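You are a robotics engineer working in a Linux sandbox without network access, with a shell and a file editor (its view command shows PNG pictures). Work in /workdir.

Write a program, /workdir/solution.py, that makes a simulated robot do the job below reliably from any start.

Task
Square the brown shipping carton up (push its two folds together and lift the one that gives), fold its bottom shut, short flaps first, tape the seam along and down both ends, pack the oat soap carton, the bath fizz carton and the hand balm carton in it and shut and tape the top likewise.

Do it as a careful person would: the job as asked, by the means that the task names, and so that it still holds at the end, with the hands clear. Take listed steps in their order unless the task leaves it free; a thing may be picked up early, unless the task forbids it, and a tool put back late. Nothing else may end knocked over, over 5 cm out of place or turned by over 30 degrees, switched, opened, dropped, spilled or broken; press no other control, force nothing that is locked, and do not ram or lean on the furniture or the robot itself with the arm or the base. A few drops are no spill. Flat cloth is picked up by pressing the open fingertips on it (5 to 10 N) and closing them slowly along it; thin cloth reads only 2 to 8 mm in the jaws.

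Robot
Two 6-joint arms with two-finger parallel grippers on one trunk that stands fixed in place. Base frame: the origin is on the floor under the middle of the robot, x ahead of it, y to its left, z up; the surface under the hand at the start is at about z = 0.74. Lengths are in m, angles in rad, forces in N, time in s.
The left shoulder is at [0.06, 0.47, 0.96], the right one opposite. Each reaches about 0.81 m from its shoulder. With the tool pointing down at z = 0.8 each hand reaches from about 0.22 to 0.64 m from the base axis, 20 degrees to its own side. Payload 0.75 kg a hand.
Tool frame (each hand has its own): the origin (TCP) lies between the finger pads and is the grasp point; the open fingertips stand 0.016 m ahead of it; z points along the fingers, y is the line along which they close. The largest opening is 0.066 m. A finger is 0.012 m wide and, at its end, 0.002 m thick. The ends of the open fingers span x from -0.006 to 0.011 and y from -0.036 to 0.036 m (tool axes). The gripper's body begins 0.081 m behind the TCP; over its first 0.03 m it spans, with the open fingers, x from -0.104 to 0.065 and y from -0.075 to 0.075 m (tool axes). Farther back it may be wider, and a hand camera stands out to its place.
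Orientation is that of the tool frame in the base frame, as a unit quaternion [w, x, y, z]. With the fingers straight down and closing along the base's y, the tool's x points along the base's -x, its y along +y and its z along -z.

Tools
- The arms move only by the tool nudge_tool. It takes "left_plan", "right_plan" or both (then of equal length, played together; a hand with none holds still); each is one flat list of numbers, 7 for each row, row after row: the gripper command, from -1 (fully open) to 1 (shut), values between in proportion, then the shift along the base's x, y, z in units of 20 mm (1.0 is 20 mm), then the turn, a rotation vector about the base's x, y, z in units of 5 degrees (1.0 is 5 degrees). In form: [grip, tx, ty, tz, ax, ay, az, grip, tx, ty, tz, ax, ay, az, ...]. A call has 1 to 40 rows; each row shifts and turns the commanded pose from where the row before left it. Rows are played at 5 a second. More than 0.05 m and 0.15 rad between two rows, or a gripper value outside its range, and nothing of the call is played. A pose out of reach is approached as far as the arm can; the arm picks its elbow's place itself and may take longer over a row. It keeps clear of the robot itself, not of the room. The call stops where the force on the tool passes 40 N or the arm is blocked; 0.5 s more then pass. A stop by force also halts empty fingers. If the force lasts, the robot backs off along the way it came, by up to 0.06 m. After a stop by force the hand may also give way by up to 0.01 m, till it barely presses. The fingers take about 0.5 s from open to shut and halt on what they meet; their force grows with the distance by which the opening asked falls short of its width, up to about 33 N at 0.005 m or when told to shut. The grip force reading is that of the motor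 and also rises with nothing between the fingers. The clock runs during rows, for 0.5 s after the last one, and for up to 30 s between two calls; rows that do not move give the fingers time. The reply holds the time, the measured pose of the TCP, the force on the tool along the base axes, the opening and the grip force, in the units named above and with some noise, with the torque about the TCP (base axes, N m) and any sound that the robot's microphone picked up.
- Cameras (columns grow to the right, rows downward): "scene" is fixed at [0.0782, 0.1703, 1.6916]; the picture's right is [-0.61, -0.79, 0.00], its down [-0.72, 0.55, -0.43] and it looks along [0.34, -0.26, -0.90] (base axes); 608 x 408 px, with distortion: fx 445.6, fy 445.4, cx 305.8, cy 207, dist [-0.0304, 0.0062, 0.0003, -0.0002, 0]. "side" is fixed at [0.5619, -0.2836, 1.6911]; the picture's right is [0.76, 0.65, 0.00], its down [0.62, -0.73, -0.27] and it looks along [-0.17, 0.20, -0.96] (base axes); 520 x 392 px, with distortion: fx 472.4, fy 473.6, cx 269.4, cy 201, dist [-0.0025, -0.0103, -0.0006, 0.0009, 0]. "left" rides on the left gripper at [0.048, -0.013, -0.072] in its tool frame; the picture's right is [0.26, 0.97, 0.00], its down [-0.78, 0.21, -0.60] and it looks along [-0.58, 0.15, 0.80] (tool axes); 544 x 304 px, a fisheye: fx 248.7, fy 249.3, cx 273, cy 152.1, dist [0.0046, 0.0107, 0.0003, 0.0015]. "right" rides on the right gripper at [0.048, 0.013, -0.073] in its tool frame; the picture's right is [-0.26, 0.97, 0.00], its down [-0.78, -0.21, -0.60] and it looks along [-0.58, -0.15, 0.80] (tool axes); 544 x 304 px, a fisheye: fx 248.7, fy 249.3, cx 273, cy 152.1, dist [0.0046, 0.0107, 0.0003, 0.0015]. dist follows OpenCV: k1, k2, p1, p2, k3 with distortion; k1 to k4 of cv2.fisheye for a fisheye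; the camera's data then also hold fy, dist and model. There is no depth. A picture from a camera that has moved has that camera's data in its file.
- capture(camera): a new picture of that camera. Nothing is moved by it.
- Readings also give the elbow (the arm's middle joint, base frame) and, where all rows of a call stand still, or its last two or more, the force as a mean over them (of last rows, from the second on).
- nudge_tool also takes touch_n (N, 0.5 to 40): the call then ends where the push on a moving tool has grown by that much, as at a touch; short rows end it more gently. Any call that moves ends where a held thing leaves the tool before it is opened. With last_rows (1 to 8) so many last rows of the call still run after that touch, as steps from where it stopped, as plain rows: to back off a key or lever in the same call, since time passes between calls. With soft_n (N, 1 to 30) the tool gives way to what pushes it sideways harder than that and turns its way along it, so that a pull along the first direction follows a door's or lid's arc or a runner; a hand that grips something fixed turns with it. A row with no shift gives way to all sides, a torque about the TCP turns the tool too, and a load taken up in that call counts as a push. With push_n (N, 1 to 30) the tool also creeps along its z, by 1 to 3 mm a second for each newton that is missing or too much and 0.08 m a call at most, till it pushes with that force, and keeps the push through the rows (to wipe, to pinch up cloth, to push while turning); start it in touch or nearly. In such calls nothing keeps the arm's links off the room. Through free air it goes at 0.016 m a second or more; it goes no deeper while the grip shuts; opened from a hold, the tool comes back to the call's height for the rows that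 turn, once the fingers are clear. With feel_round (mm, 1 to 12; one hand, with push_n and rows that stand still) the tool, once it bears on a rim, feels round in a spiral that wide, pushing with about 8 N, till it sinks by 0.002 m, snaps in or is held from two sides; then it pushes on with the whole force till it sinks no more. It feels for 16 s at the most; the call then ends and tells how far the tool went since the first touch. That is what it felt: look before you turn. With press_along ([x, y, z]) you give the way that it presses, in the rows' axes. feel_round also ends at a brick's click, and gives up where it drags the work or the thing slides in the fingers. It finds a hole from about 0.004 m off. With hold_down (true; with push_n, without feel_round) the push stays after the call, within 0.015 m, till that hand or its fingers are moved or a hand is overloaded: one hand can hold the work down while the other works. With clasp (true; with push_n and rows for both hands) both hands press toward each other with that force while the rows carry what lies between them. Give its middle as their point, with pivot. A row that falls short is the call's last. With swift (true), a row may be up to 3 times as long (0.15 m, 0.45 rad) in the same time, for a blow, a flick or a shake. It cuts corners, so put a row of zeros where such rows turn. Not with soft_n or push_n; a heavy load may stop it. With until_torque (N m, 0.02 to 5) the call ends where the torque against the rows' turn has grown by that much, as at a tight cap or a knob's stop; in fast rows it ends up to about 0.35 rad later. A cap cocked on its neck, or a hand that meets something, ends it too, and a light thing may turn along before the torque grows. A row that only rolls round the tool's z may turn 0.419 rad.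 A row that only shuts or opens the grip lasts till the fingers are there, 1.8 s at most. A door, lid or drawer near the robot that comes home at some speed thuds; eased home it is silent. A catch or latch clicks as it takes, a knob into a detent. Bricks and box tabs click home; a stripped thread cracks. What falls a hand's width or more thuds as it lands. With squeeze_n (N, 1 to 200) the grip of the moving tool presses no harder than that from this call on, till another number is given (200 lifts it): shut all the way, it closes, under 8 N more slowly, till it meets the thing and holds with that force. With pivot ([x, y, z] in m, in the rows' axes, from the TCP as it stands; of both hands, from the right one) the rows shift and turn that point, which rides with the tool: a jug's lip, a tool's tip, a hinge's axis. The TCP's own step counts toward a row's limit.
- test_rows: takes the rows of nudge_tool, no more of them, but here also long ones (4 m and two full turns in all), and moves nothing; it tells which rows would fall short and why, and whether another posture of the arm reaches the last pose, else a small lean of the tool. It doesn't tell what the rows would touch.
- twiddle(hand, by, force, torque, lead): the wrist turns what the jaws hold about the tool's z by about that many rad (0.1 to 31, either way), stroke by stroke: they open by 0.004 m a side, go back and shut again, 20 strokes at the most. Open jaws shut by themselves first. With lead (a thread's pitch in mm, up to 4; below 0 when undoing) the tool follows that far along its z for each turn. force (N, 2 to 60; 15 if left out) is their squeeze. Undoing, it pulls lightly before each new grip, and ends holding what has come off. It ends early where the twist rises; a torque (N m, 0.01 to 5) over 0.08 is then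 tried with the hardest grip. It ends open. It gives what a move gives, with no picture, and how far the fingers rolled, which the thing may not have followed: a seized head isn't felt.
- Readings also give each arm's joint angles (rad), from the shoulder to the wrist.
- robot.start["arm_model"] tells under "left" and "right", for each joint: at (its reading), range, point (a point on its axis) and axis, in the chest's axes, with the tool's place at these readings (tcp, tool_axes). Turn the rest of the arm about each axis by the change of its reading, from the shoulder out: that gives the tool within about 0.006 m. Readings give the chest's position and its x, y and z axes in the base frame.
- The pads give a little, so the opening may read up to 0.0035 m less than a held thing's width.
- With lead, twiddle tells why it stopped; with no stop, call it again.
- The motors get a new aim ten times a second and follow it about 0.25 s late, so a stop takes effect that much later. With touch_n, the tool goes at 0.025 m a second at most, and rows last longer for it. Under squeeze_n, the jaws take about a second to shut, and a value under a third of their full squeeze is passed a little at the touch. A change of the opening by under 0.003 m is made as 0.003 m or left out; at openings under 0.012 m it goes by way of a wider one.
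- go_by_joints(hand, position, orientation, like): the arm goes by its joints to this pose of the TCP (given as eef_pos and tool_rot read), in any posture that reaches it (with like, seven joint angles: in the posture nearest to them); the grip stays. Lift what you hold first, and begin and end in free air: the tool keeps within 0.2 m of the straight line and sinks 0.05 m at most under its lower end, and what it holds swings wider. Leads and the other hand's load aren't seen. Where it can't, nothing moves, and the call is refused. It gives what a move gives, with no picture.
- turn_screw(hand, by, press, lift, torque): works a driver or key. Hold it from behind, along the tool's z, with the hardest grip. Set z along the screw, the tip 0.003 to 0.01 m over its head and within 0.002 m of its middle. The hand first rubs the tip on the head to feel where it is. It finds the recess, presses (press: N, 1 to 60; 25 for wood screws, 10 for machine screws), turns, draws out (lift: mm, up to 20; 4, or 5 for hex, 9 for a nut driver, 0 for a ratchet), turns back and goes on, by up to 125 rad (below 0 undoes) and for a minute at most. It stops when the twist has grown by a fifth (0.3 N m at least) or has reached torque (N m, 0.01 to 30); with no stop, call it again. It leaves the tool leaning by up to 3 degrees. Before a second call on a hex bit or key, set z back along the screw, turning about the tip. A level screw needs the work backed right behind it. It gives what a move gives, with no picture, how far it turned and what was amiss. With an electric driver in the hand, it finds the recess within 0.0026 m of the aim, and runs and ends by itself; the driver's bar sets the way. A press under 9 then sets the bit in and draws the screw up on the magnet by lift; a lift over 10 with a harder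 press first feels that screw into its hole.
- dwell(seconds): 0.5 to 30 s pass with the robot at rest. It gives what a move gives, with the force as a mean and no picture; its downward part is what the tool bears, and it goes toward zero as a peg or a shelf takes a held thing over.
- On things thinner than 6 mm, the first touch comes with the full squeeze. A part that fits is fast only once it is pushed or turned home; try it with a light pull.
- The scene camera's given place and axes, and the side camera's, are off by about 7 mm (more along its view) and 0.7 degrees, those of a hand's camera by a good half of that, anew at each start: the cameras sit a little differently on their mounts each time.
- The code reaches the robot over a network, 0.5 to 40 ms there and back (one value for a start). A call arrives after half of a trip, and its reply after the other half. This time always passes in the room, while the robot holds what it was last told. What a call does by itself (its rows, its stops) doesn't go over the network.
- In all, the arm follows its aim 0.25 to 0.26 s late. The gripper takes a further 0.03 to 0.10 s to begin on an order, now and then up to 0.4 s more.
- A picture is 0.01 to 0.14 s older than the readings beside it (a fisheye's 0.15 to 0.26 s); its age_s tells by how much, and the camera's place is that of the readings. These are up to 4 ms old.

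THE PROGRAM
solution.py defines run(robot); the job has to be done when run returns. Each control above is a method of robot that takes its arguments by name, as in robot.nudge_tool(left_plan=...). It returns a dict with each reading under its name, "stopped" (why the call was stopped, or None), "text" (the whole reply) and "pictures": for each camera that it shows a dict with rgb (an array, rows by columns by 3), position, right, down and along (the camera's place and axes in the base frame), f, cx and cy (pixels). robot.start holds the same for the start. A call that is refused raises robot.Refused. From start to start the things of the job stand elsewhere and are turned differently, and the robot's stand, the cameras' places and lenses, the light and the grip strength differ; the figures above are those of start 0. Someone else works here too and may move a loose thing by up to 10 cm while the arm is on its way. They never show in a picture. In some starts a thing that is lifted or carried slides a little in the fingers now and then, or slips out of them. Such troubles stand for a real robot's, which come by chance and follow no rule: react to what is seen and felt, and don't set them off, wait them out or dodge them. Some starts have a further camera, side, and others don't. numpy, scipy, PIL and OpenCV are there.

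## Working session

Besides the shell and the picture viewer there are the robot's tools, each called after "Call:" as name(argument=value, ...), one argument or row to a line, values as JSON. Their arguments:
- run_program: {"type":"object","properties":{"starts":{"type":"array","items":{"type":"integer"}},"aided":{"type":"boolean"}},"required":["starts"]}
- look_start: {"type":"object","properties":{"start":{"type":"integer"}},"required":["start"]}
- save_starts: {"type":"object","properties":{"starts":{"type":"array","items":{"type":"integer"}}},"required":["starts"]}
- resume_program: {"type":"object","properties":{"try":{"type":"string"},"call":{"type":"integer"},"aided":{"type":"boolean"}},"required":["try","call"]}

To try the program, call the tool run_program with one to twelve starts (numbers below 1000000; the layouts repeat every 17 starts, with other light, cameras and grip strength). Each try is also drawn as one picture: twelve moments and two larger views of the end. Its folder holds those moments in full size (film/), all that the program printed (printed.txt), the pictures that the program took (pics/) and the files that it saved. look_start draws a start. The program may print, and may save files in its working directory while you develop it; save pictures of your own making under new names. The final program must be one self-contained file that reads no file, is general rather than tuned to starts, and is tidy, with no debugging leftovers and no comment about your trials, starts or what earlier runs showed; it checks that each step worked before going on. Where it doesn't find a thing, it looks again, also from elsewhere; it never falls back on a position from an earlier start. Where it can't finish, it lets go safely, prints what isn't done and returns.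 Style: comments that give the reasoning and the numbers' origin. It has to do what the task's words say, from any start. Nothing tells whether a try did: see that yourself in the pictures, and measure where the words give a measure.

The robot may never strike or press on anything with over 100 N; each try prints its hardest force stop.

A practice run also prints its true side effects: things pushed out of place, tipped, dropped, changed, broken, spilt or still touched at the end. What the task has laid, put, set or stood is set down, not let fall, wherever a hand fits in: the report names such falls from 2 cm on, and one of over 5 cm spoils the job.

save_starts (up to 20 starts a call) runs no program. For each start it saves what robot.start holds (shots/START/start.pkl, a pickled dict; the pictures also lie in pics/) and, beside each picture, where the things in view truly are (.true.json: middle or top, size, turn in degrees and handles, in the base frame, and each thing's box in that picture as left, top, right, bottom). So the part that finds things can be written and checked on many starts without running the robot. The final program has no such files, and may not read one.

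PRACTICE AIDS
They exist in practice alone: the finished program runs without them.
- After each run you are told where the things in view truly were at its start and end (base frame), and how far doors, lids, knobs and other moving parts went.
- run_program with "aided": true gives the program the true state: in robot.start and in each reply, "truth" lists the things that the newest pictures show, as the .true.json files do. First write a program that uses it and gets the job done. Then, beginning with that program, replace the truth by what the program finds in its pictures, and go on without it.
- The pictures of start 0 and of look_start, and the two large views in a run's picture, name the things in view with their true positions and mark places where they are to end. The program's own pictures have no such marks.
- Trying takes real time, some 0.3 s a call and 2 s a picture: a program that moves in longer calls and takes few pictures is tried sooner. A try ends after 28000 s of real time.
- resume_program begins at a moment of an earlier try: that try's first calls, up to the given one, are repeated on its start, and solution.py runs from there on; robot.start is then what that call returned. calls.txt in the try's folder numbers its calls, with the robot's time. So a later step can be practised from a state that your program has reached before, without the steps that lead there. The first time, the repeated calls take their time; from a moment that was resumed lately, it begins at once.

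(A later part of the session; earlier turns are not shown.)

```bash
cd /workdir && W=220 ./st | tail -40; ls; ls src dev; wc -l src/*
```

```text
   grip [50.0 4.2 1.2 -1.3]
#263 nu run_tape:1734 t361 r[0.504 -0.222 1.048] e[2 2 -2][0 -0 -0] F[5 1 -4] w22 
#264 nu run_tape:1735 t362 r[0.501 -0.223 1.047] e[-4 -2 -2][-0 1 0] F[3 2 -5] w22 
#265 nu run_tape:1735 t363 r[0.503 -0.223 1.050] e[0 -1 -0][-0 -0 -0] F[2 0 -5] w22 
#266 nu run_tape:1737 t366 r[0.480 -0.205 1.051] e[-8 7 2][0 1 0] F[6 -2 -4] w22  heard: rip
#267 nu run_tape:1738 t369 r[0.480 -0.202 1.101] e[-8 14 7][2 1 0] F[3 -2 -6] w22  heard: rip
#268 nu run_tape:1738 t370 r[0.480 -0.203 1.095] e[-8 13 0][2 1 -0] F[6 -1 -2] w22 
#269 nu run_tape:1740 t371 r[0.481 -0.206 1.114] e[-5 9 1][1 0 -0] F[-1 -1 -5] w22 
#270 nu run_tape:1741 t373 r[0.470 -0.198 1.114] e[0 6 0][1 -0 -0] F[4 1 -1] w22 
#271 nu run_tape:1742 t375 r[0.471 -0.199 1.114] e[5 5 1][1 -1 -1] F[3 0 12] w22  heard: rip
#272 nu bear:456 t376 r[0.469 -0.199 1.114] e[1 2 2][0 -0 -0] F[-2 -1 2] w22 
#273 nu run_tape:1744 t379 r[0.420 -0.168 1.113] e[-2 4 2][0 -0 -0] F[4 1 5] w22  heard: rip, rip
#274 nu run_tape:1745 t382 l[0.312 -0.118 0.956] e[-2 0 -3][1 0 -0] F[0 -1 -2] w66 
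#275 nu run_tape:1747 t384 l[0.405 -0.029 0.978] e[3 3 1][0 -0 0] F[-4 3 -0] w66 
#276 nu run_tape:1750 t388 r[0.360 -0.129 1.113] e[-5 4 2][1 0 -0] F[4 1 6] w22  heard: rip, rip
#277 nu run_tape:1750 t392 r[0.296 -0.089 1.113] e[-7 3 1][0 1 -0] F[1 0 0] w22  heard: rip, rip
#278 nu run_tape:1751 t399 r[0.177 -0.011 1.075] e[-0 -0 1][-0 -0 0] F[0 -2 2] w22  heard: rip, rip
#279 nu run_tape:1751 t400 r[0.174 -0.009 1.072] e[-1 -0 1][-0 0 0] F[1 -3 3] w22 
#280 nu bear:456 t401 r[0.174 -0.009 1.071] e[-1 -0 1][-0 -0 0] F[1 -2 3] w22 
#281 nu run_tape:1753 t406 l[0.370 -0.102 0.925] e[-1 -3 6][-1 0 0] F[0 1 23] w66 
#282 nu bear:456 t407 l[0.368 -0.099 0.925] e[-2 0 7][0 -0 -1] F[0 -0 15] w66 
#283 nu run_tape:1755 t409 r[0.159 -0.000 1.070] e[-1 -1 -0][-0 -0 0] F[1 -4 1] w22  heard: rip
#284 nu run_tape:1756 t411 r[0.145 0.009 1.071] e[-3 3 1][1 0 -0] F[0 -3 -5] w22 
#285 nu run_tape:1756 t412 r[0.147 0.008 1.070] e[-0 1 0][1 -0 -0] F[-1 3 -4] w22 
#286 nu run_tape:1757 t414 r[0.149 0.007 1.050] e[1 1 1][1 0 -0] F[-1 1 -4] w22 
#287 nu run_tape:1758 t417 r[0.161 0.002 1.005] e[11 -7 1][0 -0 -1] F[-4 4 -3] w23  heard: rip
MARK down call 287
#288 nu cut_tape:1767 t418 r[0.164 0.001 1.004] e[10 -6 1][-1 -1 -1] F[-6 8 -2] w23 
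      289 C [-4 -1] -1 t90 R [-114 1 -57] [-9 4 -2] L [-2 46 8] [-0 -0 15] gun err [2 -6 -10] [6 -3 -1]
#290 nu cut_tape:1767 t420 r[0.167 -0.002 1.008] e[9 -4 3][-1 -2 0] F[-6 7 -1] w23 
      291 C [-4 -1] -1 t90 R [-116 2 -58] [-9 3 -1] L [-2 46 8] [0 1 15] gun err [1 -6 -10] [7 -3 -2]
#292 nu cut_tape:1767 t421 r[0.171 -0.006 1.013] e[7 -1 5][-1 -2 1] F[-7 7 0] w23 
      293 C [-3 -1] -1 t90 R [-119 2 -59] [-9 2 0] L [-2 46 8] [-1 1 15] gun err [0 -6 -10] [7 -3 -3]
#294 nu cut_tape:1767 t422 r[0.175 -0.009 1.017] e[4 1 7][-0 -1 1] F[-7 8 2] w23 
      295 C [-3 -1] -1 t90 R [-123 3 -60] [-10 3 2] L [-2 46 8] [-0 0 14] gun err [-0 -7 -11] [6 -2 -3]
#296 nu cut_tape:1767 t424 r[0.188 -0.017 1.016] e[11 -5 5][-1 -2 0] F[-6 7 0] w23 
      297 C [10 -1] 1 t90 R [-114 2 -65] [-9 3 0] L [-2 46 8] [-0 -0 14] gun err [0 -6 -10] [7 -3 -3]
#298 nu cut_tape:1767 t425 r[0.192 -0.019 1.020] e[9 -0 8][-1 -2 1] F[-8 6 3] w23 
      299 C [10 -1] 1 t90 R [-118 4 -65] [-10 1 3] L [-2 46 8] [0 0 15] gun err [-1 -7 -10] [6 -3 -3]
TROUBLE the tape was not cut
build.py
dev
fm
lg
mont.py
pics
runs
shots
solution.py
src
st
start0
t0.py
t1.py
v
vv
dev:
__pycache__
bot.py
cal.py
cal8.npy
calT8.npy
chk.py
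col.py
drv.py
dry.py
edge.py
fitm.py
fitm2.py
gun.py
hooks.py
kin.py
lay.py
lay2.py
layouts.pk
ld.py
opt1.py
prog.py
proto.py
s1.py
sfm.py
sim.py
sites.py
sv.py
tcal.py
tg.py
vis.py

src:
10_geometry.py
20_arm.py
30_camera.py
40_vision.py
50_things.py
55_cell.py
60_moving.py
62_squaring.py
64_flaps.py
66_taping.py
  135 src/10_geometry.py
  404 src/20_arm.py
  170 src/30_camera.py
  179 src/40_vision.py
  187 src/50_things.py
  187 src/55_cell.py
   79 src/60_moving.py
  135 src/62_squaring.py
  111 src/64_flaps.py
  168 src/66_taping.py
 1755 total
```

```bash
cd /workdir && cat src/66_taping.py; cat solution.py; cat dev/hooks.py
```

```text
# ======================================================================================
# The tape gun. Gripped at the front of its handle, it swings down between the pads until
# the handle meets the hand's bracket. So it stands upright under a slanting hand.
# ======================================================================================

def gun_grip(droop, along=0.0, across=0.0, deeper=0.0):
    """The gun's frame in the tool's axes, by its droop in degrees and its shift in the fingers."""
    R = Ry(-droop * DEG) @ Rx(np.pi)
    return Frame(-R @ vec(along - 0.185, HANDLE[1] + across, -0.017 - deeper), R)


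FLAT, DROOP = 3, 49  # degrees: as the gun is picked up, and at the stop
HANGING = gun_grip(DROOP)
ROLL_RIMS = np.vstack([ring(0.054, ROLL + 0.026 * Z), ring(0.054, ROLL - 0.024 * Z)])
GUN_POINTS = np.vstack([*(block.skin() for block in gun_blocks(BASE)[1:]), ROLL_RIMS[:, 0]])


def at_the_gun(cell, hanging=(DROOP,)):
    """The way in the lying gun's frame, from above down to the grip. On the last part of it the
    gun's nose rests on the table and the gun turns in the fingers."""
    def aim(tilt, droop, up=0.0):
        hand = Frame(up * Z, Ry(tilt * DEG)) @ gun_grip(droop, *hanging[1:]).inverse()
        return Aim(hand.p, hand.R)

    turning = [aim(tilt, FLAT + (hanging[0] - FLAT) * (tilt / 28) ** 1.5, 0.0001 * tilt) for tilt in (28, 21, 14, 7, 0)]
    return Way(cell.right, [aim(28, hanging[0], 0.06), *turning], (0, 6, -6, 12, -12), touches=("gun",))


def spot_gun(cell):
    views = []
    for reach in 0.15, 0.2, 0.3, 0.4:
        for _ in range(2):
            views += cell.look(cell.right, cell.gun(*ROLL), 0.28, views)
        gun = find_gun(views, cell.gun(*HANDLE), reach)
        if gun:
            return cell.note_gun(on_table(*gun.p[:2], gun.yaw, GUN_HEIGHT))
    raise Trouble("cannot find the tape gun")


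def gun_lies_at(frame, view):
    numbers, found, _ = fit(lambda *n: (frame @ Frame(vec(*n), np.eye(3))).world(GUN_SHAPE), (0, 0, 0), (0.003, 0.003, 0.002),
                            tones([view]), (12, 8, 5, 3))
    return found > 0.4 and length(numbers) < 0.007


def hold_gun(cell):
    """See how the gun sits in the hand, and from now on aim with its roller."""
    right, view = cell.right, View(cell, cell.right)
    shape = np.vstack([GUN_SHAPE, ROLL_RIMS])
    numbers, found, _ = max((fit(lambda *n: (view.hand @ gun_grip(*n)).world(shape), (DROOP, along, 0, 0), (4, 0.008, 0.001, 0.005),
                                 tones([view]), (16, 12, 8, 5, 3)) for along in (0, -0.012, 0.012)), key=lambda result: result[1])
    cell.hanging = numbers if found > 0.3 else (DROOP,)
    grip = gun_grip(*cell.hanging)
    right.contact, right.load, right.held = grip.p, (grip(*GUN_MIDDLE), GUN_WEIGHT), grip.world(GUN_POINTS)
    if found <= 0.3 or abs(numbers[0] - DROOP) > 10 or length(numbers[1:]) > 0.015:
        raise Trouble("the tape gun does not sit well in the hand")
    return grip


def fetch_gun(cell):
    right = cell.right
    spot_gun(cell)
    way = at_the_gun(cell)
    grasp = way.aims[-1].but(gap=0.05)
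    stance = Stance(cell, cell.gun, replace(way, aims=[grasp.shifted(0.09 * Z), *way.aims[::-1]]))
    if not gun_lies_at(cell.gun, View(cell, right)):
        raise Trouble("the tape gun was not where it had been seen")
    stance.move({right: grasp.shifted(0.04 * Z)}, rest=2)
    cell.trim(right)
    stance.move({right: grasp}, step=0.008, rest=2)
    cell.trim(right)
    cell.grip(right, 0, squeeze_n=16)  # half the full squeeze lets the gun's own weight turn it
    if not 0.015 < right.gap < 0.028:
        raise Trouble("the fingers missed the tape gun's handle")
    del cell.things["gun"]
    right.held = HANGING.world(GUN_POINTS)
    stance.move({right: way.aims[::-1]}, step=0.008, rest=5)
    cell.grip(right, 0, squeeze_n=200)
    hold_gun(cell)


def return_gun(cell):
    """Lay the gun down where it was picked up, and see that it lies there."""
    right, way = cell.right, at_the_gun(cell, cell.hanging)
    held, right.held = right.held, None
    _, style, bend = cell.judge(way, cell.gun)
    right.held = held
    aims = [aim.within(cell.gun, *style) for aim in way.aims]
    cell.travel({right: (aims[0], bend)})
    cell.trim(right, tries=1)
    cell.move({right: aims[1:3]}, step=0.008, rest=0)
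    right.contact, right.load = np.zeros(3), None
    cell.move({right: aims[3:]}, step=0.006, rest=2)
    cell.trim(right, only=Z)
    cell.grip(right, 0.05)
    right.held = None
    cell.note_gun(cell.gun)
    cell.move({right: right.aim.shifted(0.09 * Z)}, step=0.012)


def roller_at(u, z, lean=0.0, push=(0, 0), grip=HANGING):
    """The aim that has the roller there, over the seam. The gun leans (degrees) toward -u."""
    hand = Frame(vec(u, 0, z), Ry((90 - lean) * DEG) @ Rx(90 * DEG)) @ grip.inverse()
    return Aim(hand.p, hand.R, 0.0, vec(push[0], 0, push[1]))


def taping(cell):
    stages = ((0.17, -0.03, 0), (0.145, -0.05, 0), (0.126, 0.016, 0), (0, 0.016, 0), (-0.1, 0.016, 0), (-0.1, 0.016, 25),
              (-0.1, 0.016, 50), (-0.13, -0.065, 50), (-0.15, -0.065, 40), (-0.15, 0.03, 40))
    return Way(cell.right, [roller_at(*stage) for stage in stages], holds=HANGING.world(GUN_POINTS))


def run_tape(cell):
    """Roll the tape up one end wall, along the seam and down the other end wall, and cut it.

    It sticks only where the roller has pressed it with some 5 N. The left hand holds the carton
    against that, and steps aside once the first 60 mm of tape keep the flaps down.
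    """
    left, right = cell.arms
    stance = Stance(cell, cell.carton.mouth, taping(cell))
    stance.styles[left] = 0, 0
    grip, wall, top = hold_gun(cell), END + ROLLER, CARD / 2 + ROLLER

    def roll_to(*stages, exact=None, step=0.005):
        stance.move({right: [roller_at(*stage, grip=grip) for stage in stages]}, step=step, turn=2.5 * DEG, rest=2)
        if exact is not None:
            cell.trim(right, within=0.003, only=stance.site.R @ exact)

    roll_to((wall + 0.02, -0.048))
    cell.trim(right)
    cell.sounds = ""
    roll_to((wall, -0.048), (wall, -0.048, 0, (-7, 0)))
    roll_to((wall, -0.04, 0, (-7, 2)), (wall, -0.003, 0, (-6, 2)), exact=Z)
    # A roller that presses on a corner jumps off it to either side, so corners are taken lightly.
    roll_to((wall, top + 0.002, 0, (-2, 2)), exact=Z)
    roll_to((END - 0.006, top + 0.002, 0, (-1, 0)), exact=X)
    roll_to((END - 0.008, top, 0, (-1, -8)))
    cell.bear(right, Z)
    roll_to((0.05, top, 0, (-2, -8)))
    cell.move({left: [left.aim.but(push=0 * Z), left.aim.but(push=0 * Z).shifted(0.04 * Z)]}, step=0.01, rest=0)
    left.bias = np.zeros(6)
    stance.move({left: ASIDE}, step=0.015)
    for u in -0.02, -0.095:
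        cell.bear(right, Z)
        roll_to((u, top, 0, (-2, -8)))
    roll_to(*((-0.095, top, lean, (0, -7)) for lean in range(10, 51, 10)))
    cell.bear(right, Z)
    stance.move({left: [PINNING.shifted(0.01 * Z), PINNING, PINNING.but(push=-14 * Z)]}, step=0.008, rest=2)
    cell.bear(left, Z)
    roll_to((0.002 - END, top, 50, (-1, -7)), exact=X)
    roll_to((-wall - 0.003, top - 0.003, 50, (-1, 0)), exact=X)
    roll_to((-wall - 0.002, -0.01, 50, (0, -1)), exact=Z)
    roll_to((-wall, -0.01, 50, (6, -1)), (-wall, -0.054, 50, (6, -2)), exact=Z)
    cut_tape(cell, roll_to)


def cut_tape(cell, roll_to):
    # Raising the handle brings the blade down on the tape, which has to be kept taut.
    left, wall = cell.left, END + ROLLER
    cell.sounds = ""
    for lean, z in zip(range(47, 31, -3), np.linspace(-0.058, -0.073, 6)):
        roll_to((-wall, z, lean, (6, -3)))
        if "snap" in cell.sounds:
            break
    else:
        raise Trouble("the tape was not cut")
    roll_to((-wall, z, lean), (-0.155, -0.055, lean), (-0.155, 0.06, 30), step=0.012)
    cell.move({left: [left.aim.but(push=0 * Z), left.aim.but(push=0 * Z).shifted(0.05 * Z)]}, step=0.01, rest=0)
import sys; sys.path.insert(0,'/workdir/dev')
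from hooks import *
def run(robot):
    cell=resume(robot,'058','lifted')
    _c=prog.cut_tape
    def cut(cell,roll_to):
        mark('down',cell); S['watch']=('cut_tape',); _c(cell,roll_to)
    prog.cut_tape=cut
    with guard(cell):
        run_tape(cell); mark('taped',cell)
        S['watch']=()
        return_gun(cell); mark('returned',cell)
        locate(cell,cell.carton); peek(cell); mark('located',cell)
"""dev only: logging, saved views, marks"""
import prog,pickle,time,os,traceback,sys
from prog import *
np.set_printoptions(precision=4,suppress=True,linewidth=200)
S=dict(n=0,truth={},fresh=set(),t=0,views=0)
LOG=open('log.txt','a')
def log(*a): print(*a,file=LOG); LOG.flush()
def f(v,n=0): return '['+' '.join(f'{a:.{n}f}' for a in np.atleast_1d(v))+']'
def state(a): return f"{a.name[0]}{f(a.tip,3)} e{f(-a.miss[:3]*1e3)}{f(turn_of(a.frame.R@a.aim.R.T)/DEG)} F{f(a.force)} w{a.gap*1e3:.0f}"
def who():
    fr=sys._getframe(2)
    while fr.f_code.co_name in('move','call','travel','follow','roll_to','trim','grip','park','__init__','<lambda>','<genexpr>','<listcomp>') and fr.f_back: fr=fr.f_back
    return f'{fr.f_code.co_name}:{fr.f_lineno}'
def carton():
    o=[]
    for k,t in sorted(S['truth'].items()):
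        if k not in S['fresh']: continue
        if k=='C': o.append(f"C{t['centre']} y{t['yaw']:.0f} t{t['tilt']:.0f}")
        elif not k.startswith('C') and ('gun' in k or S.get('goods')) and 'board' not in k: o.append(f"{k[:4]}{t['centre']} y{t.get('yaw',0):.0f} t{t.get('tilt',0):.0f}")
        elif k.startswith('C ') and 'now' in t: o.append(k.split()[1][:1]+k.split()[2][0].upper()+f"{t['now']:.0f}")
    return ' '.join(o)
_call=Rig.call
def call(s,control,**k):
    w=who()
    try: r=_call(s,control,**k)
    except Trouble as e: log('REFUSED',w,e); raise
    S['n']+=1; S['t']=r.get('time',S['t']); S['fresh']=set()
    for t in r.get('truth') or []: n=t['name'].replace('brown shipping carton','C').strip(); S['truth'][n]=t; S['fresh'].add(n)
    arms=[a for a in s.arms if a.name+'_plan' in k or k.get('hand')==a.name]
    extra=[l for l in r['text'].split('\n') if not l.startswith(('left_','right_','chest','time','left joints','right joints','stop'))] if control!='capture' else [carton()]
    log(f"#{S['n']} {control[:2]} {w} t{S['t']:.0f}",' | '.join(state(a) for a in arms),r.get('stopped') or '',*extra)
    if control=='nudge_tool' and S.get('watch') and any(w.startswith(x) for x in S['watch']):
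        p=_call(s,'capture',camera='scene'); S['n']+=1; cv2.imwrite(f"s{S['n']:04d}.png",p['pictures']['scene']['rgb'][...,::-1]); S['fresh']=set()
        for t in p.get('truth') or []: n=t['name'].replace('brown shipping carton','C').strip(); S['truth'][n]=t; S['fresh'].add(n)
        T=truth_site(S['truth'],s.carton.posture); M=s.carton.mouth; R=s.right; g=S['truth'].get('red tape gun')
        log(f"      {S['n']} C",f(s.carton.frame.local(T.p)[:2]*1e3),f"{wrapped(T.yaw-M.yaw,np.pi)/DEG:.0f} t{S['truth']['C']['tilt']:.0f}",'R',f(M.local(R.frame(*R.contact))*1e3),f(R.force@M.R),'L',f(M.local(s.left.tip)*1e3),f(s.left.force@M.R),
            *(['gun err',f((g['centre']-(R.frame@gun_grip(*s.hanging))(-.1448,.0503,0))@M.R*1e3),f((g['handles'][0]-(R.frame@gun_grip(*s.hanging))(-.238,.033,0))@M.R*1e3)] if R.held is not None and g else []))
    return r
Rig.call=call
Rig.__getstate__=lambda s:{k:v for k,v in s.__dict__.items() if k!='robot'}
_init=View.__init__
def init(s,rig,arm,*a,**k):
    _init(s,rig,arm,*a,**k); s.truth={n:S['truth'][n] for n in S['fresh']}; s.n=S['n']; s.lag=(arm.q-arm.wanted,arm.slack.copy()); s.miss=arm.tip-arm.aim.tip
    pickle.dump(s,open(f"v{S['n']:04d}_{arm.name}.pkl",'wb'))
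View.__init__=init
def peek(rig,cam='scene'):
    r=rig.call('capture',camera=cam); cv2.imwrite(f"s{S['n']:04d}.png",r['pictures'][cam]['rgb'][...,::-1])
def mark(name,obj): log(f"MARK {name} call {S['n']}"); pickle.dump((obj,S),open(f'mark_{name}.pk','wb'))
def unmark(path):
    obj,s=pickle.load(open(path,'rb')); S.update(s); return obj
import glob,contextlib
def resume(robot,run,name):
    """the mark of that run whose joint readings match robot.start"""
    best=None
    for p in glob.glob(f'/workdir/runs/{run}*/mark_{name}.pk'):
        c,s=pickle.load(open(p,'rb'))
        d=sum(np.abs(np.delete(robot.start[a.name+'_joint angles'],2)-a.angles).sum() for a in c.arms)
        if best is None or d<best[0]: best=(d,c,s,p)
    d,c,s,p=best; S.update(s); c.robot=robot; log('resume',p,round(d,4)); assert d<.05
    c.things['platform']=Rig(robot).things['platform']
    return c
@contextlib.contextmanager
def guard(cell):
    try: yield
    except Trouble as e: log('TROUBLE',e); print('TROUBLE',e)
_fc=prog.find_carton
def truth_site(T,posture):
    t=T.get('C')
    if not t: return None
    F=on_table(*t['centre'][:2],t['yaw']*DEG)
    return F if posture in('flat','lying') else F@Frame(.077*Y,np.eye(3))
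def find_carton(views,expected,*a,**k):
    t=time.time(); r=_fc(views,expected,*a,**k); c=r[0]; T=truth_site(S['truth'],c.posture)
    log(f"   find {c.posture} n{len(views)} {a} found {r[1]:.2f} at {f(c.frame.p[:2]*1e3)} {c.frame.yaw/DEG:.1f} off {f(expected.frame.local(c.frame.p)[:2]*1e3)} {wrapped(c.frame.yaw-expected.frame.yaw)/DEG:.1f}",f"truth {f(T.local(c.frame.p)[:2]*1e3)} {wrapped(c.frame.yaw-T.yaw,np.pi)/DEG:.1f}" if T else '',f'h{r[2]*1e3:.1f} skew {c.skew/DEG:.1f} flaps {f(c.flaps/DEG)} {time.time()-t:.1f}s'); return r
prog.find_carton=find_carton
_fit=prog.fit_carton
def fit_carton(views,guess,spread):
    r=_fit(views,guess,spread); c=r[0]
    if spread<.005:
        T=truth_site(S['truth'],c.posture)
        log(f"   confirm {c.posture} found {r[1]:.2f} off {f(guess.frame.local(c.frame.p)[:2]*1e3,1)} {wrapped(c.frame.yaw-guess.frame.yaw)/DEG:.1f}",f"truth {f(T.local(c.frame.p)[:2]*1e3)} {wrapped(c.frame.yaw-T.yaw,np.pi)/DEG:.1f}" if T else '')
    return r
prog.fit_carton=fit_carton
_hg=prog.hold_gun
def hold_gun(cell):
    try: return _hg(cell)
    finally: log('   grip',f(np.r_[cell.hanging[0],np.array(cell.hanging[1:])*1e3],1))
prog.hold_gun=hold_gun
```

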